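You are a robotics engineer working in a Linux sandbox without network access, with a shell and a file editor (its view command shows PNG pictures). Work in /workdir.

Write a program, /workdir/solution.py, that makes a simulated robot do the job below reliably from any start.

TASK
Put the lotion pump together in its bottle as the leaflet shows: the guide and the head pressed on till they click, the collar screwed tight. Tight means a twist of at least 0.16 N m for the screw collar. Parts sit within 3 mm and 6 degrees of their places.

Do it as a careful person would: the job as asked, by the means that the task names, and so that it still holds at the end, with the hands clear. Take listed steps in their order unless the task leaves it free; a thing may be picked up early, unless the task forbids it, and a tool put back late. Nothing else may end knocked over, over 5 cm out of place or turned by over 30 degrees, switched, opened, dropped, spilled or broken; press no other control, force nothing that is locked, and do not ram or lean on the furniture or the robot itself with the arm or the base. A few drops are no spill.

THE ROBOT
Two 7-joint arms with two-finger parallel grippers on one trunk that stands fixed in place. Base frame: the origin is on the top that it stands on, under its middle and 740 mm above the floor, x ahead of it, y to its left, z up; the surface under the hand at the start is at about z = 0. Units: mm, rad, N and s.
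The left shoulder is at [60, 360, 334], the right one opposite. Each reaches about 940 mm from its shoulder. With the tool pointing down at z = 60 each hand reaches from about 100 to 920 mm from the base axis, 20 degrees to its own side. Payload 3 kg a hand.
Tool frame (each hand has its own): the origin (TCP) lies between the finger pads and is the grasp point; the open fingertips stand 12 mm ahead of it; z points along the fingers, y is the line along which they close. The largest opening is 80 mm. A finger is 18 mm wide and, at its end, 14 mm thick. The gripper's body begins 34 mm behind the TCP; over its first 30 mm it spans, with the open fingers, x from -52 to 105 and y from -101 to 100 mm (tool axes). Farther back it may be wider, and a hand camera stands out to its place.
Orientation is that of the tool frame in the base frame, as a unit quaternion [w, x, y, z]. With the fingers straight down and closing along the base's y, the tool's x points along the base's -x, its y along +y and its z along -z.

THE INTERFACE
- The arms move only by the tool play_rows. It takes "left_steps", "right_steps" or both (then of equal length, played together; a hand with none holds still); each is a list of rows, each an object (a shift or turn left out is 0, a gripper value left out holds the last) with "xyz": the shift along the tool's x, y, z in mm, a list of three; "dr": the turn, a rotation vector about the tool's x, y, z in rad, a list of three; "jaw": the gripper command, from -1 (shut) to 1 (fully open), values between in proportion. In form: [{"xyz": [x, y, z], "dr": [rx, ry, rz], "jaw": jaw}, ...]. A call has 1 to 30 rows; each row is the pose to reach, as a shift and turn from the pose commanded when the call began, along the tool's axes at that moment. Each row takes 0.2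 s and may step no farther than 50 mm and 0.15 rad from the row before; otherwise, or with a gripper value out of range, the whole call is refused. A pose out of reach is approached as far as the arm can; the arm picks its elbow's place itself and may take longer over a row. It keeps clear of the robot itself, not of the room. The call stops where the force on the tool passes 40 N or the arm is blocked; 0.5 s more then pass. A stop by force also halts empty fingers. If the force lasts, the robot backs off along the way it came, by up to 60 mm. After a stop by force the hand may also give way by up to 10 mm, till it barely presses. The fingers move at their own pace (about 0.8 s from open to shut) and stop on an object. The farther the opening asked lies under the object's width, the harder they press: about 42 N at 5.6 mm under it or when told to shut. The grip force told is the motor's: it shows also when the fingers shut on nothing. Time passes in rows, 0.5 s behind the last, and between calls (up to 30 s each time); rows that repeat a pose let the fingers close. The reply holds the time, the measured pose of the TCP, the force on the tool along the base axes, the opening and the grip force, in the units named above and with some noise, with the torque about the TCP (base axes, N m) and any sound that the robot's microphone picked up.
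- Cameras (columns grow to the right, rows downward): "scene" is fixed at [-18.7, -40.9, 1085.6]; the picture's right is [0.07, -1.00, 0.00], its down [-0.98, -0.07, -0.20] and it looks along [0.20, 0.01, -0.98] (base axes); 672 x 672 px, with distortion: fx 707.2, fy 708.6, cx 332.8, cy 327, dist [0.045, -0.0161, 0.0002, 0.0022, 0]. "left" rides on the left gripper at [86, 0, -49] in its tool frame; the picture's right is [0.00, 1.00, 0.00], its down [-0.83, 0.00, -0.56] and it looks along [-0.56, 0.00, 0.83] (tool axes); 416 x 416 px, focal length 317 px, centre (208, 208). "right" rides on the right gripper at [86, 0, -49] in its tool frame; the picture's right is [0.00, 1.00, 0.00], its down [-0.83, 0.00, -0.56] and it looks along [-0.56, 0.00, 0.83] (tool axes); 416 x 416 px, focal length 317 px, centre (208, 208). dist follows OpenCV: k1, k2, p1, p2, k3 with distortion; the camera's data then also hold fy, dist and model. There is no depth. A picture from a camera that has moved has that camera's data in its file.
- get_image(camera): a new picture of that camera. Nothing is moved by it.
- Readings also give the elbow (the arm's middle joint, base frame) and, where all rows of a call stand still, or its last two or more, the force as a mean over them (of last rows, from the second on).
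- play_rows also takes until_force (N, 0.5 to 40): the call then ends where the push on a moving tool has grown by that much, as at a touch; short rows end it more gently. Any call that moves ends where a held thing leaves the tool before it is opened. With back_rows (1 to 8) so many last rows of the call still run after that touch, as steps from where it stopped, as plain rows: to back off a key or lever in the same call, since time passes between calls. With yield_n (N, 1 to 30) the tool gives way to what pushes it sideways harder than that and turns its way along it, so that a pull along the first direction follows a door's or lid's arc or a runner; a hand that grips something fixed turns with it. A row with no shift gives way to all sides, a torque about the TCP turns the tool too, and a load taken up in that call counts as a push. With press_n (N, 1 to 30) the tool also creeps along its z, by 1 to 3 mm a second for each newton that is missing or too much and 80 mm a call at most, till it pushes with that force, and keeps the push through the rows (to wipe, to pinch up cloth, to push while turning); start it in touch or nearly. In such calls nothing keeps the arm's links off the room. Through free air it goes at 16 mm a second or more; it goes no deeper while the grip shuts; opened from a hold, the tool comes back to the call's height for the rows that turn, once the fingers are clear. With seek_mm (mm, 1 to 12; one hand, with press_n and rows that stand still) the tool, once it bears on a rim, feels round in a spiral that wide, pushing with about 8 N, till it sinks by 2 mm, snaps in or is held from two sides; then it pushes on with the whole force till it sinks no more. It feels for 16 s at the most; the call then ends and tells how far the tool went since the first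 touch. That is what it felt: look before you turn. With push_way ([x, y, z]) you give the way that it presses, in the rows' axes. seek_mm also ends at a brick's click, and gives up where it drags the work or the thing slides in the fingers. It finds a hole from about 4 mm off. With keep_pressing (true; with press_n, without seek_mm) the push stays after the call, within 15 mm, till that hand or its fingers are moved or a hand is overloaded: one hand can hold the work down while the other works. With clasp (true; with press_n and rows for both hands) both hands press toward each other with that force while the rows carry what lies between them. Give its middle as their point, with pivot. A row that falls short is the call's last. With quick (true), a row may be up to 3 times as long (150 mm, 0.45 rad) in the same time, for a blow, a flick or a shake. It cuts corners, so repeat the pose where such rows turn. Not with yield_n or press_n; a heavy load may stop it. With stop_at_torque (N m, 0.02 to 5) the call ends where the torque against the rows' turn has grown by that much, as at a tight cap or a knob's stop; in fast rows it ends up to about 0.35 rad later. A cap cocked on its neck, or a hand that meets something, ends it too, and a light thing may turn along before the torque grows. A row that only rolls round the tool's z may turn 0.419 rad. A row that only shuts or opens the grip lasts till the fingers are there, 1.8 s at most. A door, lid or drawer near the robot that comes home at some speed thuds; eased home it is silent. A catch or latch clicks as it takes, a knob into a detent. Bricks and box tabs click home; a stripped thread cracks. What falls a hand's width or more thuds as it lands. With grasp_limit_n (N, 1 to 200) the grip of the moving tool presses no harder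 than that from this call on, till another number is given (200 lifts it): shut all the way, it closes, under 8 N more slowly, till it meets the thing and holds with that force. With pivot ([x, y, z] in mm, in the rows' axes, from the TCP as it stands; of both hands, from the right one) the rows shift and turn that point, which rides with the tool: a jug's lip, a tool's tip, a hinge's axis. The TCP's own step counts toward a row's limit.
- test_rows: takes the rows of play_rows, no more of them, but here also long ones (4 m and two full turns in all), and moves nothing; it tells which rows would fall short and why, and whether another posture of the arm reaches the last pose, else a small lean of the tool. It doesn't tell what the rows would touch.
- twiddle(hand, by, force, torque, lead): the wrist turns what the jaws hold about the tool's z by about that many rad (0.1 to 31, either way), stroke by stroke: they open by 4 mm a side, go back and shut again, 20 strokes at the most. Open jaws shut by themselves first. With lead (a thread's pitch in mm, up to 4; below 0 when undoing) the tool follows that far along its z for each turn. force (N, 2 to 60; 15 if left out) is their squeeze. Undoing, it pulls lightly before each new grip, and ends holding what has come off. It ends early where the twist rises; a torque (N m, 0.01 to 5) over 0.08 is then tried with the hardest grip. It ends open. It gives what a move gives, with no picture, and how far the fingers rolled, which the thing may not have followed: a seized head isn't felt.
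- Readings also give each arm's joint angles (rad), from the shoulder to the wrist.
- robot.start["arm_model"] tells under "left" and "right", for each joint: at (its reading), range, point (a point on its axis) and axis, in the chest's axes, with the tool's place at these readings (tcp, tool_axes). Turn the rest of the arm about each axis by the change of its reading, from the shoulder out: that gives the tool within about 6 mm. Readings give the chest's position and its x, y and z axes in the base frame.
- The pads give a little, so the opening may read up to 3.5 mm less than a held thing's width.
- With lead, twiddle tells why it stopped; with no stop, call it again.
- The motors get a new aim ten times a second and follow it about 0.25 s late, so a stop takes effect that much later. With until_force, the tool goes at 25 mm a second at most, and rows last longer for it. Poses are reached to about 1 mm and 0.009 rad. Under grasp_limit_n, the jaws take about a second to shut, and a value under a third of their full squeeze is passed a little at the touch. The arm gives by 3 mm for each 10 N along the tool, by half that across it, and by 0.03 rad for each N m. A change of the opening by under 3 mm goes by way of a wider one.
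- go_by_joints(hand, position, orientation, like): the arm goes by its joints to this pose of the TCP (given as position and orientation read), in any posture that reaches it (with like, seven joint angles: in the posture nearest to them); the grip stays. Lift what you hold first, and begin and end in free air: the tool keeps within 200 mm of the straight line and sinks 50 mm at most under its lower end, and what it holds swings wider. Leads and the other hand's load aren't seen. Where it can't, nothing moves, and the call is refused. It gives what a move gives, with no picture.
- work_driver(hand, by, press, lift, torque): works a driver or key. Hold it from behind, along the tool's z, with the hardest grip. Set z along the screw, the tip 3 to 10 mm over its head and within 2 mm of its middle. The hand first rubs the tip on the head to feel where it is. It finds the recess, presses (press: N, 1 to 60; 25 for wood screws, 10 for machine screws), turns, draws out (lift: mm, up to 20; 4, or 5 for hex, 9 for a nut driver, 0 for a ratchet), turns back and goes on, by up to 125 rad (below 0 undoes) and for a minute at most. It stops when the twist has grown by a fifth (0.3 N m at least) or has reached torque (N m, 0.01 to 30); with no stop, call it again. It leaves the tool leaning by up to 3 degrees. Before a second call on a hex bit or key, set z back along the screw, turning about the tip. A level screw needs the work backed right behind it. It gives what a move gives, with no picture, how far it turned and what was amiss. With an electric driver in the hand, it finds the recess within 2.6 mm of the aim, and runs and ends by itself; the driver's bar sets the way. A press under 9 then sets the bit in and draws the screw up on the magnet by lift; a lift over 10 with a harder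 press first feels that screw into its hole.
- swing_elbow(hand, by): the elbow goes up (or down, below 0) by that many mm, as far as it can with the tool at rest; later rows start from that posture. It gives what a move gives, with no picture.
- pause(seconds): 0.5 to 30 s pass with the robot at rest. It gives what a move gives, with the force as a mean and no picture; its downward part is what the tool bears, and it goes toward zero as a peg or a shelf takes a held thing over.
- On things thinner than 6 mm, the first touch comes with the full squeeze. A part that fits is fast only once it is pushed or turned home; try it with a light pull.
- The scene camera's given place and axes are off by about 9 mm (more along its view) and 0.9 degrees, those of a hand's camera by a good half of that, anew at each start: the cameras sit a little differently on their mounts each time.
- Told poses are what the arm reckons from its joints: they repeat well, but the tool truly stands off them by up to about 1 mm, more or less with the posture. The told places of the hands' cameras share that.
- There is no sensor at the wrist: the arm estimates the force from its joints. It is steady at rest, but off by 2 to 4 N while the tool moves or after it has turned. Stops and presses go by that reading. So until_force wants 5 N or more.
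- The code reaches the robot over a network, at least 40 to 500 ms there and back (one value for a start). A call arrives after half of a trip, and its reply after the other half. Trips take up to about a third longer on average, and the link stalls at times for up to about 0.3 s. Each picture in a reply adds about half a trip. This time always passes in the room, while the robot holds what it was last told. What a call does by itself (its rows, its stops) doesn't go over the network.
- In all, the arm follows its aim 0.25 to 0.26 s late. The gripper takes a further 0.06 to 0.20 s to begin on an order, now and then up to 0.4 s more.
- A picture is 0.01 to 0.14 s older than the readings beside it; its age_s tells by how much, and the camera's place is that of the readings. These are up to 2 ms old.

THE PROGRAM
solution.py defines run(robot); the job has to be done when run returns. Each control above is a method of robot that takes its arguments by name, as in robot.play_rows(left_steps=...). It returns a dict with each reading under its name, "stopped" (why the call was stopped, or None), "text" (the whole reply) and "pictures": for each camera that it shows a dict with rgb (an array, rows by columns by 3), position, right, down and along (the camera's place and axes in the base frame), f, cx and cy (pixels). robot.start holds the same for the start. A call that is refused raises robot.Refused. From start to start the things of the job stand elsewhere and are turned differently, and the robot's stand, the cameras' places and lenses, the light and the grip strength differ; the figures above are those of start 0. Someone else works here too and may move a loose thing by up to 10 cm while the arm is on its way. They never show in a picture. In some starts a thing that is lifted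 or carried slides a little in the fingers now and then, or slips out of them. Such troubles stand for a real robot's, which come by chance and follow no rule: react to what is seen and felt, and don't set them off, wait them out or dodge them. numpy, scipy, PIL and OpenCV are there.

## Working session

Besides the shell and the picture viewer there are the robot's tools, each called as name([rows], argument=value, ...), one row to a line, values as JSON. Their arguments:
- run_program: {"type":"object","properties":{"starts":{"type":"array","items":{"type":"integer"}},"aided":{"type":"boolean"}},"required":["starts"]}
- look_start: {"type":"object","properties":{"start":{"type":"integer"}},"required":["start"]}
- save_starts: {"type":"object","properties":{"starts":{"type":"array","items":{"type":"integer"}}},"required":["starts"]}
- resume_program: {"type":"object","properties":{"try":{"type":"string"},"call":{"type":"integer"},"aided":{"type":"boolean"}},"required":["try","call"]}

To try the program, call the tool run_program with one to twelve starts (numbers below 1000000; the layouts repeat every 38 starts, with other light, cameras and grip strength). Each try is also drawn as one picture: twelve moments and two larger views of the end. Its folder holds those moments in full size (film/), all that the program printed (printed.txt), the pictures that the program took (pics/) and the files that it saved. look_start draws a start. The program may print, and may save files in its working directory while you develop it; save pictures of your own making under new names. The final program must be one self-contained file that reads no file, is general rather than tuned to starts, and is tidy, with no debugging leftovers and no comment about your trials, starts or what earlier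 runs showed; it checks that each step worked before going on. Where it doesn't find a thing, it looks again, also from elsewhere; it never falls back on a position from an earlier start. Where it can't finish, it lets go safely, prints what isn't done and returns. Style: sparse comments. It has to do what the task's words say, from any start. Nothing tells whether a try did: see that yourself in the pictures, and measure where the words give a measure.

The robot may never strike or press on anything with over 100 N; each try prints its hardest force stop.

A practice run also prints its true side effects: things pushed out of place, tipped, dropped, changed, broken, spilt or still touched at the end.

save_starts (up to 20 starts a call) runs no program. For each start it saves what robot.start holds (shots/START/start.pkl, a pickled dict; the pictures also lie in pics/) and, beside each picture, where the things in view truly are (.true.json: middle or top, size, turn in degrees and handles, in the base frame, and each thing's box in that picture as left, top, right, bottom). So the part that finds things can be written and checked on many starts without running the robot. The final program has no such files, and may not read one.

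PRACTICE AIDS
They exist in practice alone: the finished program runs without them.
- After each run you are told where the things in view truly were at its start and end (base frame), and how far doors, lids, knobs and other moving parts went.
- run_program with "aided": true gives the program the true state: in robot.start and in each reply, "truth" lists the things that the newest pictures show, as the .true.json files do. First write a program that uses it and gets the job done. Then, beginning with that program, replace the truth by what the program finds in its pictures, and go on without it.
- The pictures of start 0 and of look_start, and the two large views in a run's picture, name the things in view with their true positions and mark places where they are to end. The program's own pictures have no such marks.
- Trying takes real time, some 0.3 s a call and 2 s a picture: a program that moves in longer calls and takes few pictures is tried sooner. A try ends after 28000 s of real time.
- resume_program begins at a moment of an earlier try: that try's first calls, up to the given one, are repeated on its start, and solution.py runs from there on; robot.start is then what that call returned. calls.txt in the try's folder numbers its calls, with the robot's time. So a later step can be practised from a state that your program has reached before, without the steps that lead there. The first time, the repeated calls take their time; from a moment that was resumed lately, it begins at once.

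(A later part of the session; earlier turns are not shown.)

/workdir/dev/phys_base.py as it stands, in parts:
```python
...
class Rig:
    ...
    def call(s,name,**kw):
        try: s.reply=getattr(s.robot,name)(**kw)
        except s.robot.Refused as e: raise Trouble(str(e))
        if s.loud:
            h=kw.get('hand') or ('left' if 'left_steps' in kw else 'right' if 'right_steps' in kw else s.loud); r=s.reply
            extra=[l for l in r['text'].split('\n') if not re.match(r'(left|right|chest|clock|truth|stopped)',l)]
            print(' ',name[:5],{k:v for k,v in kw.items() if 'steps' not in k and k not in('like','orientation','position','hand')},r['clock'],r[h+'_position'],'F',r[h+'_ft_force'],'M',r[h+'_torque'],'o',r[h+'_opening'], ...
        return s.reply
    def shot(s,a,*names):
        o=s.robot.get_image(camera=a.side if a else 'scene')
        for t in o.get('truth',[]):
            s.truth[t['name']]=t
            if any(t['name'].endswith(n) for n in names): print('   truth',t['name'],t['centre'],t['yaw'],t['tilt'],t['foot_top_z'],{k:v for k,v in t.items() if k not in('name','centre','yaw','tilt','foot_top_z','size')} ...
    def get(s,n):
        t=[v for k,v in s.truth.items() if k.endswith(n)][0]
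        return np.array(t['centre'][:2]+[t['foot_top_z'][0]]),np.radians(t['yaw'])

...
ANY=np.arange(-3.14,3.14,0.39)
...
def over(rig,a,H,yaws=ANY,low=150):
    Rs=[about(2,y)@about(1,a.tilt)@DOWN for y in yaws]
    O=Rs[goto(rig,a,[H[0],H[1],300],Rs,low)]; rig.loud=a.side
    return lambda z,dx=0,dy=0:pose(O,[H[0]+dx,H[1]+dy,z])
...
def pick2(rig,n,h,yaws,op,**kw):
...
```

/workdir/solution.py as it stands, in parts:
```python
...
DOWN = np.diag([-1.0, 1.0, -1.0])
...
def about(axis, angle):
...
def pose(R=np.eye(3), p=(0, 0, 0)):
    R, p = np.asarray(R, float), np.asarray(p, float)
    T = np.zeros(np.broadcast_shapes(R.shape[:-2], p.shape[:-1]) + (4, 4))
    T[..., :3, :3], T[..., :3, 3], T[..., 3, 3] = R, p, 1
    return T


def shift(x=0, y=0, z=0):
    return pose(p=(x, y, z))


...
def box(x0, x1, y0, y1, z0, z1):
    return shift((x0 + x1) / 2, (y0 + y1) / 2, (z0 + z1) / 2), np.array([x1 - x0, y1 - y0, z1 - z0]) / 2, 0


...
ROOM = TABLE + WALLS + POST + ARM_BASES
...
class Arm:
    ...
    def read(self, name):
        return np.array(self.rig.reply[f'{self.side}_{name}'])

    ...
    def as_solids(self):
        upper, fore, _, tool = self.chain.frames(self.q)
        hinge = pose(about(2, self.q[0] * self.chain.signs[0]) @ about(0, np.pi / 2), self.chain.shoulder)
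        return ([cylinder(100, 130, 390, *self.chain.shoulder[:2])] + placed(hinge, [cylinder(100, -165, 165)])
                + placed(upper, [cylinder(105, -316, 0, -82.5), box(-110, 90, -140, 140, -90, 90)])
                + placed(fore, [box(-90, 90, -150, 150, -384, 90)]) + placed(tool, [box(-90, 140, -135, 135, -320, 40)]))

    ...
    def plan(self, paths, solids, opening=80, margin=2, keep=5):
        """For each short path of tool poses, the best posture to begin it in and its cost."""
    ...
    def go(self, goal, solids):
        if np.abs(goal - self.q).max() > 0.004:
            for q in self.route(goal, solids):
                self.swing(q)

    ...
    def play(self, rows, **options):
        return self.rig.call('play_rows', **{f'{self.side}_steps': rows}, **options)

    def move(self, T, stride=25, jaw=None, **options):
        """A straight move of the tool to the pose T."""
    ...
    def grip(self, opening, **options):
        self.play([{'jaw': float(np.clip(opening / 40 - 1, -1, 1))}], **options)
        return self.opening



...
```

resume_program(try="015_start0", call=137, aided=true)

```text
start 0: the program ran to its end; ended at 263 s after 33 calls; force stops 0; side effects: pump guide is still touched; picture: runs/016_start0/film.png
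truly, at the start (base frame, mm): bottle holder middle [309.0, -31.0, 19.0], turned -40.0 degrees; oblong lotion bottle middle [301.0, 110.0, 76.0], turned -169.0 degrees; pump barrel middle [182.0, 214.0, 52.0], turned 93.0 degrees; dip tube middle [311.0, 345.0, 38.0], turned 99.0 degrees; steel valve ball middle [136.0, 48.0, 6.0], turned 30.0 degrees; pump spring middle [207.0, -281.0, 29.0], turned 167.0 degrees; pump plunger middle [151.0, -223.0, 31.0], turned -21.0 degrees; stem guide middle [388.0, -299.0, 18.0], turned 179.0 degrees; screw collar middle [528.0, 164.0, 11.0], turned -147.0 degrees; pump head middle [312.0, -235.0, 21.0], turned -34.0 degrees; lotion pump leaflet middle [552.0, -275.0, 133.0], turned -85.0 degrees; small pump parts board middle [295.0, -220.0, 11.0], turned -90.0 degrees
truly, at the end (base frame, mm): bottle holder middle [309.0, -31.0, 19.0], turned -40.0 degrees; oblong lotion bottle middle [309.0, -32.0, 77.0], turned 140.0 degrees; pump barrel middle [310.0, -32.0, 117.0], turned -158.0 degrees; dip tube middle [310.0, -32.0, 56.0], turned -98.0 degrees; pump plunger middle [310.0, -32.0, 165.0], turned 85.0 degrees; stem guide middle [310.0, -32.0, 162.0], turned -136.0 degrees; screw collar middle [309.0, -32.0, 147.0], turned -32.0 degrees; pump head middle [312.0, -235.0, 21.0], turned -34.0 degrees; small pump parts board middle [295.0, -220.0, 11.0], turned -90.0 degrees; large pump parts board middle [291.0, 193.0, 20.0], turned -88.0 degrees; lotion pump leaflet middle [552.0, -275.0, 133.0], turned -85.0 degrees
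.9]
chest axes: [[1.0, 0.0, 0.0], [0.0, 1.0, 0.0], [0.0, 0.0, 1.0]]
fingers rolled: 3.491
strokes: 2
stopped: the grip shut on nothing
   truth bottle holder [309.0, -31.0, 19.0] -40.0 0 [0.0, 38.0] {}
   truth oblong lotion bottle [310.0, -31.0, 77.0] 140.0 0 [10.0, 144.0] {}
   truth pump plunger [309.0, -32.0, 165.0] -66.0 0 [134.0, 196.0] {}
   truth screw collar [310.0, -31.0, 147.0] -32.0 0 [136.0, 158.0] {}
  twidd {'by': 12, 'force': 25, 'torque': 0.25, 'lead': 3} 256.0 [309.9, -31.6, 172.1] F [-0.1, 0.9, 1.2] M [0.1, 0.19, -0.11] o 25.2 24.4 it has come off its thread and is still held heard: pop|fingers rolled: 3.142|strokes: 3 ['heard', 'fingers rolled', 'strokes']
ht_position: [407.6, -589.4, 487.3]
right_orientation: [0.058, 0.178, 0.948, 0.256]
right_ft_force: [0.5, -0.2, -1.3]
right_torque: [0.19, 0.33, 0.02]
right_opening: 30.0
right_finger_force: 0.1
right_joint angles: [0.37, -0.674, -0.887, 2.098, 0.026, 1.503, -0.028]
right_elbow: [-62.9, -476.1, 613.0]
chest position: [-0.2, -0.1, 333.9]
chest axes: [[1.0, 0.0, 0.0], [0.0, 1.0, 0.0], [0.0, 0.0, 1.0]]
heard: pop
fingers rolled: 3.142
strokes: 3
stopped: it has come off its thread and is still held
   truth bottle holder [309.0, -31.0, 19.0] -40.0 0 [0.0, 38.0] {}
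   truth oblong lotion bottle [309.0, -31.0, 77.0] 140.0 0 [10.0, 144.0] {}
   truth pump plunger [309.0, -31.0, 165.0] 113.0 0 [134.0, 196.0] {}
   truth screw collar [309.0, -31.0, 147.0] -32.0 0 [136.0, 158.0] {}
  twidd {'by': 12, 'force': 25, 'torque': 0.25, 'lead': 3} 262.4 [309.7, -31.3, 173.0] F [2.7, 2.2, 2.0] M [-0.06, 0.44, -0.36] o 25.2 25.8 it has come off its thread and is still held fingers rolled: 2.356|strokes: 2 ['fingers rolled', 'strokes']
 648.0]
right_position: [407.5, -589.4, 487.3]
right_orientation: [0.058, 0.178, 0.948, 0.256]
right_ft_force: [1.0, -0.3, -1.0]
right_torque: [0.27, 0.34, 0.12]
right_opening: 30.0
right_finger_force: 0.0
right_joint angles: [0.37, -0.674, -0.887, 2.098, 0.026, 1.503, -0.028]
right_elbow: [-62.9, -476.1, 613.0]
chest position: [-0.2, -0.1, 333.9]
chest axes: [[1.0, 0.0, 0.0], [0.0, 1.0, 0.0], [0.0, 0.0, 1.0]]
fingers rolled: 2.356
strokes: 2
stopped: it has come off its thread and is still held
   truth bottle holder [309.0, -31.0, 19.0] -40.0 0 [0.0, 38.0] {}
   truth oblong lotion bottle [309.0, -32.0, 77.0] 140.0 0 [10.0, 144.0] {}
   truth pump plunger [310.0, -32.0, 165.0] 85.0 0 [134.0, 196.0] {}
   truth screw collar [309.0, -32.0, 147.0] -32.0 0 [136.0, 158.0] {}
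```

```bash
cd /workdir && grep -v '^right\|^chest\|^left' runs/016_start0/printed.txt | head -32 | cut -c1-260
```

```text
  play_ {'press_n': 25} 184.7 [309.5, -32.2, 172.2] F [-4.9, 4.2, 23.8] M [0.32, 0.12, -0.13] o 25.1 42.1   []
  play_ {'until_force': 6} 186.2 [309.4, -31.8, 172.3] F [-1.2, 0.6, 7.2] M [0.05, -0.11, -0.03] o 25.1 42.0   []
   truth oblong lotion bottle [310.0, -31.0, 77.0] 140.0 0 [10.0, 144.0] {}
   truth pump barrel [310.0, -32.0, 117.0] 48.0 0 [74.0, 160.0] {}
   truth stem guide [310.0, -32.0, 161.0] 179.0 0 [152.0, 170.0] {}
  play_ {'until_force': 8} 187.9 [309.4, -31.9, 172.4] F [-0.6, 0.7, 0.6] M [-0.02, -0.03, -0.04] o 25.1 42.3 stopped in row 3 (left hand): the force on the tool changed by as much as was asked; the c  []
  play_ {} 189.0 [309.3, -30.9, 172.3] F [-0.2, 0.4, -0.3] M [-0.07, -0.06, -0.07] o 49.9 0.0   []
   truth stem guide [310.0, -32.0, 161.0] 178.0 0 [152.0, 170.0] {}
collar 0
  play_ {'grasp_limit_n': 200} 206.6 [528.3, 164.1, 26.6] F [0.1, 0.5, 0.3] M [-0.04, -0.06, 0.05] o 42.1 41.8   []
   truth screw collar [528.0, 163.0, 70.0] -147.0 0 [59.0, 81.0] {}
  play_ {} 211.9 [309.4, -31.6, 227.1] F [1.5, 1.4, 0.2] M [-0.15, 0.28, -0.3] o 42.1 41.3   []
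   truth screw collar [309.0, -32.0, 212.0] 168.0 0 [200.0, 223.0] {}
  play_ {} 213.5 [309.3, -31.4, 197.3] F [0.8, 1.1, -0.8] M [-0.07, 0.15, -0.18] o 42.1 42.1   []
  play_ {'until_force': 12} 216.2 [309.6, -31.9, 177.6] F [-0.1, -0.2, 0.4] M [0.11, -0.06, -0.09] o 42.1 41.8 stopped in row 10 (left hand): the force on the tool changed by as much as was asked; the   []
   truth pump plunger [310.0, -32.0, 165.0] -66.0 0 [134.0, 196.0] {}
   truth screw collar [309.0, -32.0, 162.0] 168.0 0 [151.0, 173.0] {}
  twidd {'by': 12, 'force': 25, 'torque': 0.25, 'lead': 3} 239.9 [309.0, -30.8, 172.2] F [1.1, 0.7, 0.7] M [0.11, 0.17, -0.05] o 25.1 23.6 the grip shut on nothing fingers rolled: 3.491|strokes: 2 ['fingers rolled', 'strokes']
on: [407.6, -589.4, 487.3]
fingers rolled: 3.491
strokes: 2
stopped: the grip shut on nothing
   truth bottle holder [309.0, -31.0, 19.0] -40.0 0 [0.0, 38.0] {}
   truth oblong lotion bottle [310.0, -31.0, 77.0] 140.0 0 [10.0, 144.0] {}
   truth pump plunger [309.0, -32.0, 165.0] -66.0 0 [134.0, 196.0] {}
   truth screw collar [310.0, -31.0, 147.0] -32.0 0 [136.0, 158.0] {}
  twidd {'by': 12, 'force': 25, 'torque': 0.25, 'lead': 3} 256.0 [309.9, -31.6, 172.1] F [-0.1, 0.9, 1.2] M [0.1, 0.19, -0.11] o 25.2 24.4 it has come off its thread and is still held heard: pop|fingers rolled: 3.142|strokes: 3 ['heard', 'fingers rolled', 'str
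ht_position: [407.6, -589.4, 487.3]
heard: pop
fingers rolled: 3.142
strokes: 3
stopped: it has come off its thread and is still held
```

```bash
cd /workdir && tail -9 runs/016_start0/calls.txt; cat > dev/phys3.py <<'E'

def run(robot):
    rig=Rig(robot); L,R=rig.arms['left'],rig.arms['right']
    a=rig.cur=L; rig.loud=a.side
    a.grip(60); rig.shot(a,'collar')
    T=a.T; T[2,3]=136+27; a.move(T,3,until_force=12); rig.shot(a,'collar','plunger')
    a.grip(0)
    for k in range(3):
        r=rig.call('twiddle',hand=a.side,by=8,force=25,torque=0.25,lead=3); rig.shot(a,'collar','plunger','bottle','holder','guide')
E
cat src/*.py dev/model.py dev/phys_base.py dev/phys3.py > solution.py
```

```text
162 213.5 s play_rows
163 216.2 s play_rows
164 216.4 s get_image
165 239.9 s twiddle
166 240.1 s get_image
167 256.0 s twiddle
168 256.2 s get_image
169 262.4 s twiddle
170 262.7 s get_image
```

resume_program(try="016_start0", call=164, aided=true)

```text
start 0: the program ran to its end; ended at 320 s after 11 calls; force stops 0; side effects: pump barrel is still touched; pump guide is still touched; picture: runs/017_start0/film.png
truly, at the start (base frame, mm): bottle holder middle [309.0, -31.0, 19.0], turned -40.0 degrees; oblong lotion bottle middle [301.0, 110.0, 76.0], turned -169.0 degrees; pump barrel middle [182.0, 214.0, 52.0], turned 93.0 degrees; dip tube middle [311.0, 345.0, 38.0], turned 99.0 degrees; steel valve ball middle [136.0, 48.0, 6.0], turned 30.0 degrees; pump spring middle [207.0, -281.0, 29.0], turned 167.0 degrees; pump plunger middle [151.0, -223.0, 31.0], turned -21.0 degrees; stem guide middle [388.0, -299.0, 18.0], turned 179.0 degrees; screw collar middle [528.0, 164.0, 11.0], turned -147.0 degrees; pump head middle [312.0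, -235.0, 21.0], turned -34.0 degrees; lotion pump leaflet middle [552.0, -275.0, 133.0], turned -85.0 degrees; small pump parts board middle [295.0, -220.0, 11.0], turned -90.0 degrees
truly, at the end (base frame, mm): bottle holder middle [309.0, -31.0, 19.0], turned -40.0 degrees; oblong lotion bottle middle [310.0, -31.0, 77.0], turned 140.0 degrees; pump barrel middle [310.0, -30.0, 117.0], turned 38.0 degrees; dip tube middle [309.0, -30.0, 56.0], turned 98.0 degrees; pump plunger middle [310.0, -30.0, 165.0], turned -63.0 degrees; stem guide middle [310.0, -30.0, 161.0], turned 168.0 degrees; screw collar middle [310.0, -31.0, 139.0], turned -44.0 degrees; pump head middle [312.0, -235.0, 21.0], turned -34.0 degrees; small pump parts board middle [295.0, -220.0, 11.0], turned -90.0 degrees; large pump parts board middle [291.0, 193.0, 20.0], turned -88.0 degrees; lotion pump leaflet middle [552.0, -275.0, 133.0], turned -85.0 degrees
  play_ {} 217.7 [309.3, -31.9, 177.4] F [-0.3, -0.3, 0.1] M [0.12, -0.04, -0.08] o 60.1 0.0   []
   truth screw collar [310.0, -31.0, 160.0] 169.0 8 [145.0, 175.0] {}
  play_ {'until_force': 12} 219.7 [309.3, -31.6, 163.1] F [-0.6, 1.1, 0.8] M [-0.21, 0.1, 0.16] o 60.1 0.1   []
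   truth pump plunger [310.0, -32.0, 165.0] -66.0 0 [134.0, 196.0] {}
   truth screw collar [310.0, -31.0, 160.0] 169.0 8 [145.0, 175.0] {}
  play_ {} 221.8 [309.3, -31.6, 163.2] F [-0.5, 0.9, 0.6] M [-0.2, 0.09, 0.13] o 42.9 41.7   []
  twidd {'by': 8, 'force': 25, 'torque': 0.25, 'lead': 3} 256.6 [309.1, -30.6, 161.5] F [2.1, 2.1, -0.7] M [-0.12, 0.53, -0.16] o 65.2 0.0  fingers rolled: 7.994|strokes: 4 ['fingers rolled', 'strokes']
   truth bottle holder [309.0, -31.0, 19.0] -40.0 0 [0.0, 38.0] {}
   truth oblong lotion bottle [309.0, -31.0, 77.0] 139.0 0 [10.0, 144.0] {}
   truth pump plunger [310.0, -31.0, 165.0] 131.0 0 [134.0, 196.0] {}
   truth stem guide [309.0, -30.0, 161.0] 176.0 0 [152.0, 170.0] {}
   truth screw collar [309.0, -31.0, 144.0] 70.0 0 [133.0, 155.0] {}
  twidd {'by': 8, 'force': 25, 'torque': 0.25, 'lead': 3} 292.4 [309.4, -30.9, 161.5] F [1.8, 2.1, 3.5] M [-0.23, 0.34, -0.14] o 64.0 0.0  fingers rolled: 7.994|strokes: 4 ['fingers rolled', 'strokes']
   truth bottle holder [309.0, -31.0, 19.0] -40.0 0 [0.0, 38.0] {}
   truth oblong lotion bottle [309.0, -31.0, 77.0] 139.0 0 [10.0, 144.0] {}
   truth pump plunger [310.0, -31.0, 165.0] -61.0 0 [134.0, 196.0] {}
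   truth stem guide [309.0, -31.0, 161.0] 167.0 0 [152.0, 170.0] {}
   truth screw collar [309.0, -31.0, 139.0] -37.0 0 [128.0, 150.0] {}
  twidd {'by': 8, 'force': 25, 'torque': 0.25, 'lead': 3} 319.4 [309.8, -30.7, 162.3] F [2.1, 1.2, 0.7] M [-0.02, 0.18, 0.05] o 25.2 41.7 the grip shut on nothing fingers rolled: 0.367|strokes: 1 ['fingers rolled', 'strokes']
   truth bottle holder [309.0, -31.0, 19.0] -40.0 0 [0.0, 38.0] {}
   truth oblong lotion bottle [310.0, -31.0, 77.0] 140.0 0 [10.0, 144.0] {}
   truth pump plunger [310.0, -30.0, 165.0] -63.0 0 [134.0, 196.0] {}
   truth stem guide [310.0, -30.0, 161.0] 168.0 0 [152.0, 170.0] {}
   truth screw collar [310.0, -31.0, 139.0] -44.0 0 [128.0, 150.0] {}
```

```bash
cd /workdir && tail -12 runs/017_start0/calls.txt; cat > dev/phys3.py <<'E'

def run(robot):
    rig=Rig(robot); L,R=rig.arms['left'],rig.arms['right']
    a=rig.cur=L; rig.loud=a.side
    for f in (5,10,20,30):
        a.play([{}]*8,press_n=f); rig.shot(a,'plunger')
    rig.shot(None)
E
cat src/*.py dev/model.py dev/phys_base.py dev/phys3.py > solution.py
```

```text
164 216.4 s get_image
165 217.7 s play_rows
166 217.8 s get_image
167 219.7 s play_rows
168 219.9 s get_image
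169 221.8 s play_rows
170 256.6 s twiddle
171 256.8 s get_image
172 292.4 s twiddle
173 292.6 s get_image
174 319.4 s twiddle
175 319.6 s get_image
```

resume_program(try="017_start0", call=173, aided=true)

```text
start 0: the program ran to its end; ended at 304 s after 9 calls; force stops 0; side effects: pump plunger is still touched; picture: runs/018_start0/film.png
truly, at the start (base frame, mm): bottle holder middle [309.0, -31.0, 19.0], turned -40.0 degrees; oblong lotion bottle middle [301.0, 110.0, 76.0], turned -169.0 degrees; pump barrel middle [182.0, 214.0, 52.0], turned 93.0 degrees; dip tube middle [311.0, 345.0, 38.0], turned 99.0 degrees; steel valve ball middle [136.0, 48.0, 6.0], turned 30.0 degrees; pump spring middle [207.0, -281.0, 29.0], turned 167.0 degrees; pump plunger middle [151.0, -223.0, 31.0], turned -21.0 degrees; stem guide middle [388.0, -299.0, 18.0], turned 179.0 degrees; screw collar middle [528.0, 164.0, 11.0], turned -147.0 degrees; pump head middle [312.0, -235.0, 21.0], turned -34.0 degrees; lotion pump leaflet middle [552.0, -275.0, 133.0], turned -85.0 degrees; small pump parts board middle [295.0, -220.0, 11.0], turned -90.0 degrees
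truly, at the end (base frame, mm): bottle holder middle [309.0, -31.0, 19.0], turned -40.0 degrees; oblong lotion bottle middle [309.0, -31.0, 77.0], turned 139.0 degrees; pump barrel middle [310.0, -31.0, 117.0], turned 37.0 degrees; dip tube middle [310.0, -31.0, 56.0], turned 97.0 degrees; pump plunger middle [311.0, -32.0, 164.0], turned -61.0 degrees; stem guide middle [310.0, -32.0, 161.0], turned 167.0 degrees; screw collar middle [309.0, -32.0, 139.0], turned -36.0 degrees; pump head middle [312.0, -235.0, 21.0], turned -34.0 degrees; small pump parts board middle [295.0, -220.0, 11.0], turned -90.0 degrees; large pump parts board middle [291.0, 193.0, 20.0], turned -88.0 degrees; lotion pump leaflet middle [552.0, -275.0, 133.0], turned -85.0 degrees
  play_ {'press_n': 5} 295.0 [309.1, -30.8, 161.5] F [2.2, 1.4, 3.4] M [-0.06, 0.33, -0.15] o 64.0 0.0   []
   truth pump plunger [310.0, -31.0, 165.0] -61.0 0 [134.0, 196.0] {}
  play_ {'press_n': 10} 297.6 [309.3, -31.2, 161.3] F [2.2, 1.9, 8.8] M [-0.14, 0.32, -0.09] o 64.0 0.1   []
   truth pump plunger [310.0, -31.0, 165.0] -61.0 0 [134.0, 196.0] {}
  play_ {'press_n': 20} 300.2 [310.1, -32.2, 160.8] F [1.2, 2.6, 20.1] M [-0.11, 0.25, -0.14] o 64.0 0.1  heard: pop ['heard']
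   truth pump plunger [310.0, -32.0, 165.0] -61.0 0 [133.0, 196.0] {}
  play_ {'press_n': 30} 302.8 [310.8, -32.8, 160.8] F [-0.3, 4.8, 30.2] M [-0.22, 0.27, -0.09] o 64.0 0.0   []
   truth pump plunger [311.0, -32.0, 164.0] -61.0 1 [133.0, 195.0] {}
```

```bash
cd /workdir && cat > dev/phys3.py <<'E'

def run(robot):
    rig=Rig(robot); L,R=rig.arms['left'],rig.arms['right']
    a=rig.cur=L; H=np.array([309.3,-31.2])
    a.move(shift(z=90)@a.T); a.grip(66)
    S=ROOM+R.as_solids()+[box(480,800,-700,-60,0,275)]
    G=lambda y,z=150:pose(about(2,y)@about(1,0.85)@DOWN,[*H,z])
    print(G(0)[:3,0])
    Y=np.arange(-3.14,3.14,0.2)
    q,c=a.plan([[G(y,210),G(y,180)]+[G(y-d) for d in np.arange(0,1.7,0.2)] for y in Y],S,opening=66,keep=8)
    print(c.round(1)); y=Y[np.argmin(c)]
    a.go(q[np.argmin(c)],S); a.move(G(y,165)); rig.loud='left'; a.move(G(y),3,until_force=8); rig.loud=False
    def yaws():
        rig.shot(a); return [(int(np.degrees(rig.get(n)[1]))) for n in('collar','bottle','holder')],rig.get('collar')[0][2]
    for k in range(7):
        a.move(G(y)); a.grip(0,grasp_limit_n=200); log=[]; stop=False
        for d in np.arange(0.1,1.61,0.1) if k<4 else np.arange(0.04,1.61,0.04):
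            r=a.move(G(y-d)); log.append(r['left_torque'][2])
            if 'heard' in r: log.append(r['heard'])
            if k>=4 and len(log)>3 and r['left_torque'][2]-log[2]>0.15: log.append(yaws())
            if len(log)>3 and r['left_torque'][2]-log[2]>0.7: stop=True; break
        print(k,a.opening,log,yaws()); a.grip(60)
        if stop: break
        a.move(G(y))
E
cat src/*.py dev/model.py dev/phys_base.py dev/phys3.py > solution.py
```

```text
(no output)
```

resume_program(try="017_start0", call=171, aided=true)

```text
start 0: the program ran to its end; ended at 458 s after 199 calls; force stops 0; side effects: none; picture: runs/019_start0/film.png
truly, at the start (base frame, mm): bottle holder middle [309.0, -31.0, 19.0], turned -40.0 degrees; oblong lotion bottle middle [301.0, 110.0, 76.0], turned -169.0 degrees; pump barrel middle [182.0, 214.0, 52.0], turned 93.0 degrees; dip tube middle [311.0, 345.0, 38.0], turned 99.0 degrees; steel valve ball middle [136.0, 48.0, 6.0], turned 30.0 degrees; pump spring middle [207.0, -281.0, 29.0], turned 167.0 degrees; pump plunger middle [151.0, -223.0, 31.0], turned -21.0 degrees; stem guide middle [388.0, -299.0, 18.0], turned 179.0 degrees; screw collar middle [528.0, 164.0, 11.0], turned -147.0 degrees; pump head middle [312.0, -235.0, 21.0], turned -34.0 degrees; lotion pump leaflet middle [552.0, -275.0, 133.0], turned -85.0 degrees; small pump parts board middle [295.0, -220.0, 11.0], turned -90.0 degrees
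truly, at the end (base frame, mm): bottle holder middle [308.0, -31.0, 19.0], turned -115.0 degrees; oblong lotion bottle middle [308.0, -30.0, 77.0], turned 64.0 degrees; pump barrel middle [308.0, -30.0, 117.0], turned -28.0 degrees; pump plunger middle [307.0, -30.0, 165.0], turned 56.0 degrees; stem guide middle [308.0, -30.0, 161.0], turned 102.0 degrees; screw collar middle [308.0, -30.0, 139.0], turned -109.0 degrees; pump head middle [312.0, -235.0, 21.0], turned -34.0 degrees; small pump parts board middle [295.0, -220.0, 11.0], turned -90.0 degrees; large pump parts board middle [291.0, 193.0, 20.0], turned -88.0 degrees; lotion pump leaflet middle [552.0, -275.0, 133.0], turned -85.0 degrees
[-0.65998315  0.          0.75128041]
[inf 1.6 1.5 1.6 1.2 0.7 0.6 0.5 0.4 0.4 0.3 0.3 0.3 inf inf inf inf inf
 inf inf inf inf inf inf inf 1.2 inf inf inf inf inf 2. ]
  play_ {'until_force': 8} 265.4 [308.6, -31.3, 150.2] F [-0.9, 0.5, 0.6] M [-0.13, -0.18, 0.01] o 65.2 0.1   []
0 42.4 [-0.22, -0.1, -0.14, -0.08, -0.15, -0.05, -0.19, -0.09, -0.2, -0.17, -0.16, -0.21, -0.29, -0.4, -0.43, -0.45] ([-22, 140, -40], np.float64(134.0))
1 42.1 [-0.17, -0.11, -0.21, -0.22, -0.21, -0.24, -0.18, -0.07, -0.16, -0.24, -0.3, -0.21, -0.23, -0.11, -0.16, -0.23] ([-114, 140, -40], np.float64(133.0))
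2 42.1 [-0.32, -0.31, -0.14, -0.12, 0.05, -0.08, -0.13, -0.16, -0.12, -0.16, -0.11, -0.2, -0.11, -0.29, -0.31, -0.36] ([155, 140, -40], np.float64(132.0))
3 42.3 [0.05, -0.02, -0.03, -0.03, -0.07, -0.18, -0.11, -0.03, -0.17, -0.12, -0.09, -0.14, -0.18, -0.16, -0.19, -0.21] ([63, 139, -40], np.float64(129.0))
4 41.9 [-0.21, -0.16, -0.11, -0.09, -0.16, -0.14, -0.09, -0.08, -0.17, -0.26, -0.26, -0.19, -0.15, -0.15, -0.23, -0.25, -0.19, -0.14, -0.17, -0.15, -0.17, -0.17, -0.22, -0.25, -0.22, -0.26, -0.18, -0.23, -0.19, -0.2, -0.23, -0.25, -0.13, -0.08, -0.07, -0.27, -0.35, -0.32, -0.4, -0.33] ([-29, 140, -40], np.float64(129.0))
5 41.9 [-0.24, -0.21, 0.42, 0.25, 0.22, -0.01, 0.0, 0.37, 0.41, 0.55, 0.59, ([-42, 132, -47], np.float64(128.0)), 0.45, 0.39, 0.38, 0.47, 0.46, 0.39, 0.57, 0.39, 0.46, 0.37, 0.59, ([-66, 107, -72], np.float64(128.0)), 0.47, 0.54, 0.53, 0.53, 0.45, 0.44, 0.5, 0.39, 0.61, ([-86, 87, -92], np.float64(129.0)), 0.53, 0.48, 0.61, ([-93, 81, -98], np.float64(128.0)), 0.69, ([-96, 78, -101], np.float64(128.0)), 0.59, ([-98, 76, -103], np.float64(129.0)), 0.51, 0.5, 0.48, 0.37] ([-107, 67, -112], np.float64(128.0))
6 41.9 [0.09, 0.56, 0.28, 0.39, 0.45, ([-107, 67, -112], np.float64(128.0)), 0.87, ([-107, 66, -113], np.float64(128.0)), 1.0, ([-109, 64, -115], np.float64(128.0))] ([-109, 64, -115], np.float64(128.0))
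```

```bash
cd /workdir && grep -n get_image runs/019_start0/calls.txt | tail -18; cat > dev/phys3.py <<'E'

def run(robot):
    rig=Rig(robot); L,R=rig.arms['left'],rig.arms['right']
    a=rig.cur=L; H=np.array([309.3,-31.2])
    G=lambda y,z=150:pose(about(2,y)@about(1,0.85)@DOWN,[*H,z])
    y=-1.1
    def yaws():
        rig.shot(a); return [(int(round(np.degrees(rig.get(n)[1])))) for n in('collar','bottle','holder','barrel')]
    a.grip(60); a.move(G(y)); a.move(G(y))
    def stroke(n,step,look=False):
        log=[]
        for k in range(n):
            w=G(y)[:3,:3].T@[0,0,-step]
            r=a.play([{'dr':w.tolist()}]*4); log.append(r['left_torque'][2])
            if 'heard' in r: log.append(r['heard'])
            if look and k%3==2: log.append(yaws())
        print(a.opening,log)
    stroke(15,0.012); stroke(15,-0.012)
    a.grip(0); stroke(15,0.012,True); stroke(15,-0.012,True)
E
cat src/*.py dev/model.py dev/phys_base.py dev/phys3.py > solution.py
```

```text
168:168 219.9 s get_image
171:171 256.8 s get_image
195:195 283.1 s get_image
216:216 305.1 s get_image
237:237 328.0 s get_image
258:258 350.7 s get_image
303:303 395.0 s get_image
319:319 412.8 s get_image
331:331 423.2 s get_image
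341:341 431.8 s get_image
345:345 434.8 s get_image
347:347 436.0 s get_image
349:349 437.2 s get_image
354:354 441.1 s get_image
364:364 453.4 s get_image
366:366 454.6 s get_image
368:368 456.0 s get_image
369:369 456.3 s get_image
```

resume_program(try="019_start0", call=305, aided=true)

```text
start 0: the program ran to its end; ended at 499 s after 74 calls; force stops 0; side effects: pump collar is still touched; picture: runs/020_start0/film.png
truly, at the start (base frame, mm): bottle holder middle [309.0, -31.0, 19.0], turned -40.0 degrees; oblong lotion bottle middle [301.0, 110.0, 76.0], turned -169.0 degrees; pump barrel middle [182.0, 214.0, 52.0], turned 93.0 degrees; dip tube middle [311.0, 345.0, 38.0], turned 99.0 degrees; steel valve ball middle [136.0, 48.0, 6.0], turned 30.0 degrees; pump spring middle [207.0, -281.0, 29.0], turned 167.0 degrees; pump plunger middle [151.0, -223.0, 31.0], turned -21.0 degrees; stem guide middle [388.0, -299.0, 18.0], turned 179.0 degrees; screw collar middle [528.0, 164.0, 11.0], turned -147.0 degrees; pump head middle [312.0, -235.0, 21.0], turned -34.0 degrees; lotion pump leaflet middle [552.0, -275.0, 133.0], turned -85.0 degrees; small pump parts board middle [295.0, -220.0, 11.0], turned -90.0 degrees
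truly, at the end (base frame, mm): bottle holder middle [309.0, -31.0, 19.0], turned -40.0 degrees; oblong lotion bottle middle [309.0, -31.0, 77.0], turned 141.0 degrees; pump barrel middle [308.0, -31.0, 117.0], turned 49.0 degrees; pump plunger middle [308.0, -31.0, 165.0], turned 133.0 degrees; stem guide middle [308.0, -32.0, 161.0], turned 179.0 degrees; screw collar middle [309.0, -31.0, 139.0], turned -30.0 degrees; pump head middle [312.0, -235.0, 21.0], turned -34.0 degrees; small pump parts board middle [295.0, -220.0, 11.0], turned -90.0 degrees; large pump parts board middle [291.0, 193.0, 20.0], turned -88.0 degrees; lotion pump leaflet middle [552.0, -275.0, 133.0], turned -85.0 degrees
59.8 [-0.08, -0.1, -0.16, -0.12, -0.12, -0.12, -0.14, -0.21, -0.18, -0.17, -0.25, -0.26, -0.27, -0.27, -0.3]
59.8 [-0.24, -0.23, -0.22, -0.21, -0.26, -0.24, -0.19, -0.24, -0.23, -0.24, -0.2, -0.16, -0.22, -0.3, -0.21]
42.3 [-0.18, -0.14, -0.12, [-31, 139, -40, 47], -0.1, -0.08, -0.11, [-33, 139, -40, 47], -0.09, -0.09, -0.05, [-35, 139, -40, 47], -0.04, -0.03, -0.09, [-37, 139, -40, 47], -0.1, -0.04, -0.07, [-40, 139, -40, 47]]
42.3 [-0.1, -0.02, -0.03, [-38, 141, -40, 49], -0.03, -0.1, -0.05, [-35, 141, -40, 49], -0.05, -0.09, -0.13, [-34, 141, -40, 49], -0.17, -0.16, -0.18, [-31, 141, -40, 49], -0.12, -0.11, -0.14, [-30, 141, -40, 49]]
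```

```bash
cd /workdir && python3 - <<'E'
s=open('dev/phys3.py').read()
s=s[:s.index("    stroke(15,0.012); stroke(15,-0.012)")]+'''    stroke(21,0.025); stroke(21,-0.025)
    a.grip(0); stroke(21,0.025,True); print(a.read('ft_force')); stroke(21,-0.025,True)
'''
open('dev/phys3.py','w').write(s)
E
cat src/*.py dev/model.py dev/phys_base.py dev/phys3.py > solution.py
```

```text
(no output)
```

resume_program(try="019_start0", call=305, aided=true)

```text
start 0: the program ran to its end; ended at 537 s after 102 calls; force stops 0; side effects: pump collar is still touched; picture: runs/021_start0/film.png
truly, at the start (base frame, mm): bottle holder middle [309.0, -31.0, 19.0], turned -40.0 degrees; oblong lotion bottle middle [301.0, 110.0, 76.0], turned -169.0 degrees; pump barrel middle [182.0, 214.0, 52.0], turned 93.0 degrees; dip tube middle [311.0, 345.0, 38.0], turned 99.0 degrees; steel valve ball middle [136.0, 48.0, 6.0], turned 30.0 degrees; pump spring middle [207.0, -281.0, 29.0], turned 167.0 degrees; pump plunger middle [151.0, -223.0, 31.0], turned -21.0 degrees; stem guide middle [388.0, -299.0, 18.0], turned 179.0 degrees; screw collar middle [528.0, 164.0, 11.0], turned -147.0 degrees; pump head middle [312.0, -235.0, 21.0], turned -34.0 degrees; lotion pump leaflet middle [552.0, -275.0, 133.0], turned -85.0 degrees; small pump parts board middle [295.0, -220.0, 11.0], turned -90.0 degrees
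truly, at the end (base frame, mm): bottle holder middle [309.0, -33.0, 19.0], turned -50.0 degrees; oblong lotion bottle middle [309.0, -33.0, 77.0], turned 131.0 degrees; pump barrel middle [309.0, -32.0, 117.0], turned 39.0 degrees; pump plunger middle [310.0, -32.0, 165.0], turned 123.0 degrees; stem guide middle [309.0, -32.0, 161.0], turned 169.0 degrees; screw collar middle [309.0, -33.0, 140.0], turned -16.0 degrees; pump head middle [312.0, -235.0, 21.0], turned -34.0 degrees; small pump parts board middle [295.0, -220.0, 11.0], turned -90.0 degrees; large pump parts board middle [291.0, 193.0, 20.0], turned -88.0 degrees; lotion pump leaflet middle [552.0, -275.0, 133.0], turned -85.0 degrees
59.8 [-0.12, -0.13, -0.2, -0.14, -0.14, -0.13, -0.22, -0.31, -0.27, -0.26, -0.29, -0.31, -0.36, -0.37, -0.36, -0.3, -0.28, -0.22, -0.18, -0.22, -0.23]
59.8 [-0.13, -0.18, -0.2, -0.21, -0.17, -0.12, -0.17, -0.24, -0.17, -0.17, -0.18, -0.11, -0.07, -0.01, -0.06, -0.06, -0.03, -0.04, -0.06, -0.08, -0.12]
42.1 [-0.04, -0.01, 0.01, [-33, 139, -40, 47], -0.03, 0.13, 0.61, [-37, 138, -41, 46], 0.62, 0.62, 0.58, [-39, 136, -43, 43], 0.65, 0.68, 0.67, [-40, 135, -44, 42], 0.65, 0.59, 0.62, [-42, 133, -46, 40], 0.64, 0.73, 0.53, [-46, 129, -50, 37], 0.43, 0.25, 0.12, [-46, 129, -50, 37]]
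[ 2.2  2.5 -0.3]
42.1 [-0.19, -0.22, -0.17, [-42, 131, -50, 39], -0.08, -0.06, -0.01, [-38, 131, -50, 39], -0.04, -0.11, -0.12, [-34, 131, -50, 38], -0.11, -0.21, -0.3, [-29, 131, -50, 39], -0.33, -0.27, -0.3, [-25, 131, -50, 39], -0.31, -0.34, -0.31, [-21, 131, -50, 39], -0.3, -0.27, -0.32, [-16, 131, -50, 39]]
```

```bash
cd /workdir && grep -n get_image runs/015_start0/calls.txt | head -8; cat > dev/phys3.py <<'E'

def run(robot):
    rig=Rig(robot); L,R=rig.arms['left'],rig.arms['right']
    a=rig.cur=L if L.T[2,3]<R.T[2,3] else R
    H=np.array([309.,-31.]); 
    a.go(a.rest,ROOM); rig.shot(None)
    a=pick2(rig,'collar',20,ANY,70); at=over(rig,a,H)
    a.move(at(165+20),40); rig.shot(a,'collar'); a.move(at(150),2,until_force=6); rig.shot(a,'collar')
    r=rig.call('twiddle',hand=a.side,by=25,force=20,torque=0.25,lead=4); rig.shot(a,'collar','bottle','holder'); rig.loud=False
    def yaws():
        rig.shot(a); return [(int(round(np.degrees(rig.get(n)[1])))) for n in('collar','bottle','holder')]
    def stroke(n,step,look=False):
        log=[]
        for k in range(n):
            r=a.play([{'dr':[0,0,step]}]*4); log.append(r[a.side+'_torque'][2])
            if 'heard' in r: log.append(r['heard'])
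            if look and k%3==2: log.append(yaws())
        print(a.opening,log)
    a.grip(60); stroke(10,-0.04); stroke(3,0.02); stroke(3,-0.02); a.grip(0); stroke(21,-0.015,True); stroke(27,0.015,True); a.grip(60); print(yaws()); a.grip(0); stroke(18,-0.015,True)
E
cat src/*.py dev/model.py dev/phys_base.py dev/phys3.py > solution.py
```

```text
15:15 20.0 s get_image
19:19 24.6 s get_image
23:23 30.3 s get_image
34:34 44.6 s get_image
39:39 51.6 s get_image
43:43 58.6 s get_image
52:52 69.8 s get_image
56:56 75.1 s get_image
```

resume_program(try="015_start0", call=44, aided=true)

```text
start 0: the program ran to its end; ended at 289 s after 130 calls; force stops 0; side effects: pump collar is still touched; picture: runs/022_start0/film.png
truly, at the start (base frame, mm): bottle holder middle [309.0, -31.0, 19.0], turned -40.0 degrees; oblong lotion bottle middle [301.0, 110.0, 76.0], turned -169.0 degrees; pump barrel middle [182.0, 214.0, 52.0], turned 93.0 degrees; dip tube middle [311.0, 345.0, 38.0], turned 99.0 degrees; steel valve ball middle [136.0, 48.0, 6.0], turned 30.0 degrees; pump spring middle [207.0, -281.0, 29.0], turned 167.0 degrees; pump plunger middle [151.0, -223.0, 31.0], turned -21.0 degrees; stem guide middle [388.0, -299.0, 18.0], turned 179.0 degrees; screw collar middle [528.0, 164.0, 11.0], turned -147.0 degrees; pump head middle [312.0, -235.0, 21.0], turned -34.0 degrees; lotion pump leaflet middle [552.0, -275.0, 133.0], turned -85.0 degrees; small pump parts board middle [295.0, -220.0, 11.0], turned -90.0 degrees
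truly, at the end (base frame, mm): bottle holder middle [309.0, -30.0, 19.0], turned -47.0 degrees; oblong lotion bottle middle [309.0, -30.0, 77.0], turned 134.0 degrees; pump barrel middle [309.0, -31.0, 117.0], turned 44.0 degrees; dip tube middle [311.0, 345.0, 38.0], turned 99.0 degrees; steel valve ball middle [136.0, 48.0, 6.0], turned 30.0 degrees; pump spring middle [207.0, -281.0, 29.0], turned 167.0 degrees; pump plunger middle [151.0, -223.0, 31.0], turned -21.0 degrees; stem guide middle [388.0, -299.0, 18.0], turned 179.0 degrees; screw collar middle [309.0, -30.0, 139.0], turned 164.0 degrees; pump head middle [312.0, -235.0, 21.0], turned -34.0 degrees; small pump parts board middle [295.0, -220.0, 11.0], turned -90.0 degrees; large pump parts board middle [291.0, 193.0, 20.0], turned -88.0 degrees; lotion pump leaflet middle [552.0, -275.0, 133.0], turned -85.0 degrees
collar 0
  play_ {'grasp_limit_n': 200} 76.1 [528.1, 163.6, 19.7] F [0.5, -0.1, 1.2] M [0.09, 0.14, -0.09] o 41.9 42.0   []
   truth screw collar [527.0, 165.0, 71.0] -147.0 1 [60.0, 83.0] {}
  play_ {} 81.7 [308.5, -30.5, 184.8] F [2.6, 2.8, 0.4] M [-0.3, 0.62, -0.14] o 41.9 42.0   []
   truth screw collar [309.0, -30.0, 177.0] 168.0 0 [165.0, 188.0] {}
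  play_ {'until_force': 6} 86.3 [309.9, -31.1, 156.2] F [1.4, 0.3, 1.1] M [-0.11, 0.13, 0.02] o 41.9 42.1 stopped in row 18 (left hand): the force on the tool changed by as much as was asked; the   []
   truth screw collar [309.0, -31.0, 147.0] 168.0 0 [136.0, 159.0] {}
  twidd {'by': 25, 'force': 20, 'torque': 0.25, 'lead': 4} 151.7 [309.1, -30.2, 147.6] F [-1.4, 0.3, 0.3] M [0.0, -0.25, -0.11] o 63.8 0.0 the twist at the wrist rose to the torque asked for fingers rolled: 13.16|strokes: 7 ['fingers rolled', 'strokes']
   truth bottle holder [309.0, -31.0, 19.0] -40.0 0 [0.0, 38.0] {}
   truth oblong lotion bottle [309.0, -31.0, 77.0] 141.0 0 [10.0, 144.0] {}
   truth screw collar [309.0, -31.0, 139.0] 141.0 0 [128.0, 150.0] {}
59.8 [-0.02, 0.01, 0.05, -0.04, 0.03, 0.09, 0.09, 0.06, 0.04, 0.12]
59.8 [0.1, 0.05, 0.12]
59.8 [0.15, 0.13, 0.13]
42.4 [-0.04, -0.23, -0.21, [143, 141, -40], -0.22, -0.19, -0.22, [146, 141, -40], -0.18, -0.21, -0.19, [148, 141, -40], -0.15, -0.16, -0.17, [151, 141, -40], -0.21, -0.2, -0.19, [153, 141, -40], -0.18, 0.06, -0.14, [156, 141, -40], -0.22, -0.2, -0.21, [159, 141, -40]]
41.9 [0.07, 0.06, 0.06, [157, 139, -40], 0.43, 0.67, 0.65, [156, 139, -40], 0.64, 0.61, 0.56, [156, 139, -40], 0.43, 0.41, 0.32, [156, 139, -40], 0.31, 0.26, 0.42, [156, 139, -40], 0.44, 0.65, 0.68, [156, 138, -40], 0.67, 0.79, 0.65, [154, 137, -42], 0.79, 0.73, 0.78, [152, 135, -44], 0.74, 0.81, 0.78, [149, 132, -47]]
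[150, 132, -47]
41.9 [0.03, 0.02, -0.26, [152, 134, -47], -0.27, -0.27, -0.2, [154, 134, -47], -0.26, -0.22, -0.27, [157, 134, -47], -0.25, -0.27, -0.19, [160, 134, -47], -0.24, -0.24, -0.28, [162, 134, -47], -0.27, -0.29, -0.3, [164, 134, -47]]
```

```bash
cd /workdir && cat > dev/phys3.py <<'E'

def run(robot):
    rig=Rig(robot); L,R=rig.arms['left'],rig.arms['right']
    a=rig.cur=L; a.move(shift(z=90)@a.T)
    a.go(a.rest,ROOM); rig.shot(None,'plunger'); H=rig.get('plunger')[0][:2]
    _,y=rig.get('head')
    a=pick2(rig,'head',22,[y,y+np.pi],60); at=over(rig,a,H)
    a.move(at(196+22+5),40); rig.shot(a,'head','plunger'); a.move(at(200),2,until_force=6); rig.shot(a,'head','plunger')
    for f in (6,10,14,18,24,30):
        a.play([{}]*5,press_n=f); rig.shot(a,'head')
    for k in range(8): a.play([{'xyz':[0,0,-2]}]*3)
    rig.shot(a,'head','plunger','guide','bottle')
E
cat src/*.py dev/model.py dev/phys_base.py dev/phys3.py > solution.py
```

```text
(no output)
```

resume_program(try="019_start0", call=370, aided=true)

```text
start 0: the program ran to its end; ended at 509 s after 41 calls; force stops 0; side effects: pump plunger is still touched; pump head is still touched; picture: runs/023_start0/film.png
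truly, at the start (base frame, mm): bottle holder middle [309.0, -31.0, 19.0], turned -40.0 degrees; oblong lotion bottle middle [301.0, 110.0, 76.0], turned -169.0 degrees; pump barrel middle [182.0, 214.0, 52.0], turned 93.0 degrees; dip tube middle [311.0, 345.0, 38.0], turned 99.0 degrees; steel valve ball middle [136.0, 48.0, 6.0], turned 30.0 degrees; pump spring middle [207.0, -281.0, 29.0], turned 167.0 degrees; pump plunger middle [151.0, -223.0, 31.0], turned -21.0 degrees; stem guide middle [388.0, -299.0, 18.0], turned 179.0 degrees; screw collar middle [528.0, 164.0, 11.0], turned -147.0 degrees; pump head middle [312.0, -235.0, 21.0], turned -34.0 degrees; lotion pump leaflet middle [552.0, -275.0, 133.0], turned -85.0 degrees; small pump parts board middle [295.0, -220.0, 11.0], turned -90.0 degrees
truly, at the end (base frame, mm): bottle holder middle [308.0, -31.0, 19.0], turned -115.0 degrees; oblong lotion bottle middle [308.0, -31.0, 77.0], turned 65.0 degrees; pump barrel middle [308.0, -30.0, 117.0], turned -28.0 degrees; dip tube middle [308.0, -31.0, 56.0], turned 32.0 degrees; screw collar middle [308.0, -31.0, 139.0], turned -108.0 degrees; pump head middle [303.0, -26.0, 199.0], turned -46.0 degrees; small pump parts board middle [295.0, -220.0, 11.0], turned -90.0 degrees; large pump parts board middle [291.0, 193.0, 20.0], turned -88.0 degrees; lotion pump leaflet middle [552.0, -275.0, 133.0], turned -85.0 degrees
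p head [303.0, -27.0, 214.0] -46.0 1 [202.0, 227.0] {}
  play_ {'until_force': 6} 485.8 [307.1, -30.1, 208.1] F [-0.7, 0.3, 0.6] M [-0.07, -0.02, 0.15] o 6.5 41.6 stopped in row 11 (left hand): the force on the tool changed by as much as was asked; the   []
   truth pump plunger [308.0, -30.0, 165.0] 56.0 0 [134.0, 196.0] {}
   truth pump head [303.0, -27.0, 199.0] -46.0 1 [186.0, 211.0] {}
  play_ {'press_n': 6} 487.8 [307.2, -30.5, 207.9] F [-0.6, 0.0, 5.5] M [-0.06, 0.02, 0.17] o 6.5 41.7   []
   truth pump head [303.0, -27.0, 199.0] -46.0 1 [186.0, 211.0] {}
  play_ {'press_n': 10} 489.7 [307.9, -30.9, 207.6] F [-0.9, 0.5, 11.3] M [-0.11, 0.04, 0.12] o 6.5 42.3   []
   truth pump head [304.0, -28.0, 198.0] -46.0 1 [186.0, 211.0] {}
  play_ {'press_n': 14} 491.8 [308.0, -31.1, 207.5] F [-1.3, 1.0, 13.6] M [-0.1, 0.02, 0.1] o 6.5 41.7   []
   truth pump head [304.0, -28.0, 198.0] -46.0 1 [186.0, 211.0] {}
  play_ {'press_n': 18} 493.8 [308.2, -31.3, 207.4] F [-1.9, 1.4, 17.6] M [-0.08, 0.02, 0.11] o 6.5 41.6   []
   truth pump head [304.0, -28.0, 198.0] -46.0 1 [186.0, 210.0] {}
  play_ {'press_n': 24} 495.8 [308.2, -32.3, 207.3] F [-1.5, 3.1, 23.7] M [0.01, 0.08, 0.14] o 6.5 41.9   []
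   truth pump head [304.0, -29.0, 198.0] -46.0 1 [185.0, 210.0] {}
  play_ {'press_n': 30} 497.9 [308.5, -32.4, 207.1] F [-2.1, 3.0, 30.2] M [-0.01, 0.09, 0.1] o 6.5 42.1   []
   truth pump head [305.0, -29.0, 198.0] -46.0 1 [185.0, 210.0] {}
  play_ {} 499.4 [308.3, -32.4, 207.2] F [-1.5, 2.2, 26.2] M [0.01, 0.08, 0.06] o 6.5 42.3   []
  play_ {} 500.8 [308.0, -32.1, 207.4] F [-1.3, 0.8, 21.6] M [0.01, 0.01, 0.05] o 6.5 41.3   []
  play_ {} 502.1 [308.3, -32.3, 207.5] F [-1.7, 1.4, 17.3] M [-0.01, 0.02, 0.05] o 6.5 41.6   []
  play_ {} 503.4 [307.3, -31.1, 207.2] F [-1.1, 0.5, 13.5] M [0.06, -0.03, 0.07] o 6.5 41.5   []
  play_ {} 504.6 [307.1, -31.4, 207.4] F [-1.3, 0.5, 9.6] M [0.08, -0.05, 0.07] o 6.5 42.0   []
  play_ {} 506.0 [306.9, -30.6, 207.6] F [-0.6, 0.4, 5.6] M [0.04, -0.07, 0.09] o 6.5 42.0   []
  play_ {} 507.3 [307.2, -30.3, 207.9] F [-1.0, -0.4, 3.4] M [0.05, -0.1, 0.09] o 6.5 40.9   []
  play_ {} 508.6 [306.8, -29.8, 208.1] F [-0.8, 0.6, -1.1] M [0.05, -0.06, 0.12] o 6.5 41.8   []
   truth oblong lotion bottle [308.0, -31.0, 77.0] 65.0 0 [10.0, 144.0] {}
   truth pump plunger [307.0, -30.0, 165.0] 56.0 0 [134.0, 196.0] {}
   truth stem guide [308.0, -30.0, 161.0] 102.0 0 [152.0, 170.0] {}
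   truth pump head [303.0, -26.0, 199.0] -46.0 1 [187.0, 211.0] {}
```

```bash
cd /workdir && sed -i "s/    _,y=rig.get('head')/    p,y=rig.get('head'); rig.truth['pump head']['centre'][:2]=(p[:2]-20.5*np.array([np.cos(y),np.sin(y)])).tolist()/; s/for k in range(8): a.play/for k in range(11): a.play/" dev/phys3.py; cat src/*.py dev/model.py dev/phys_base.py dev/phys3.py > solution.py
```

```text
(no output)
```

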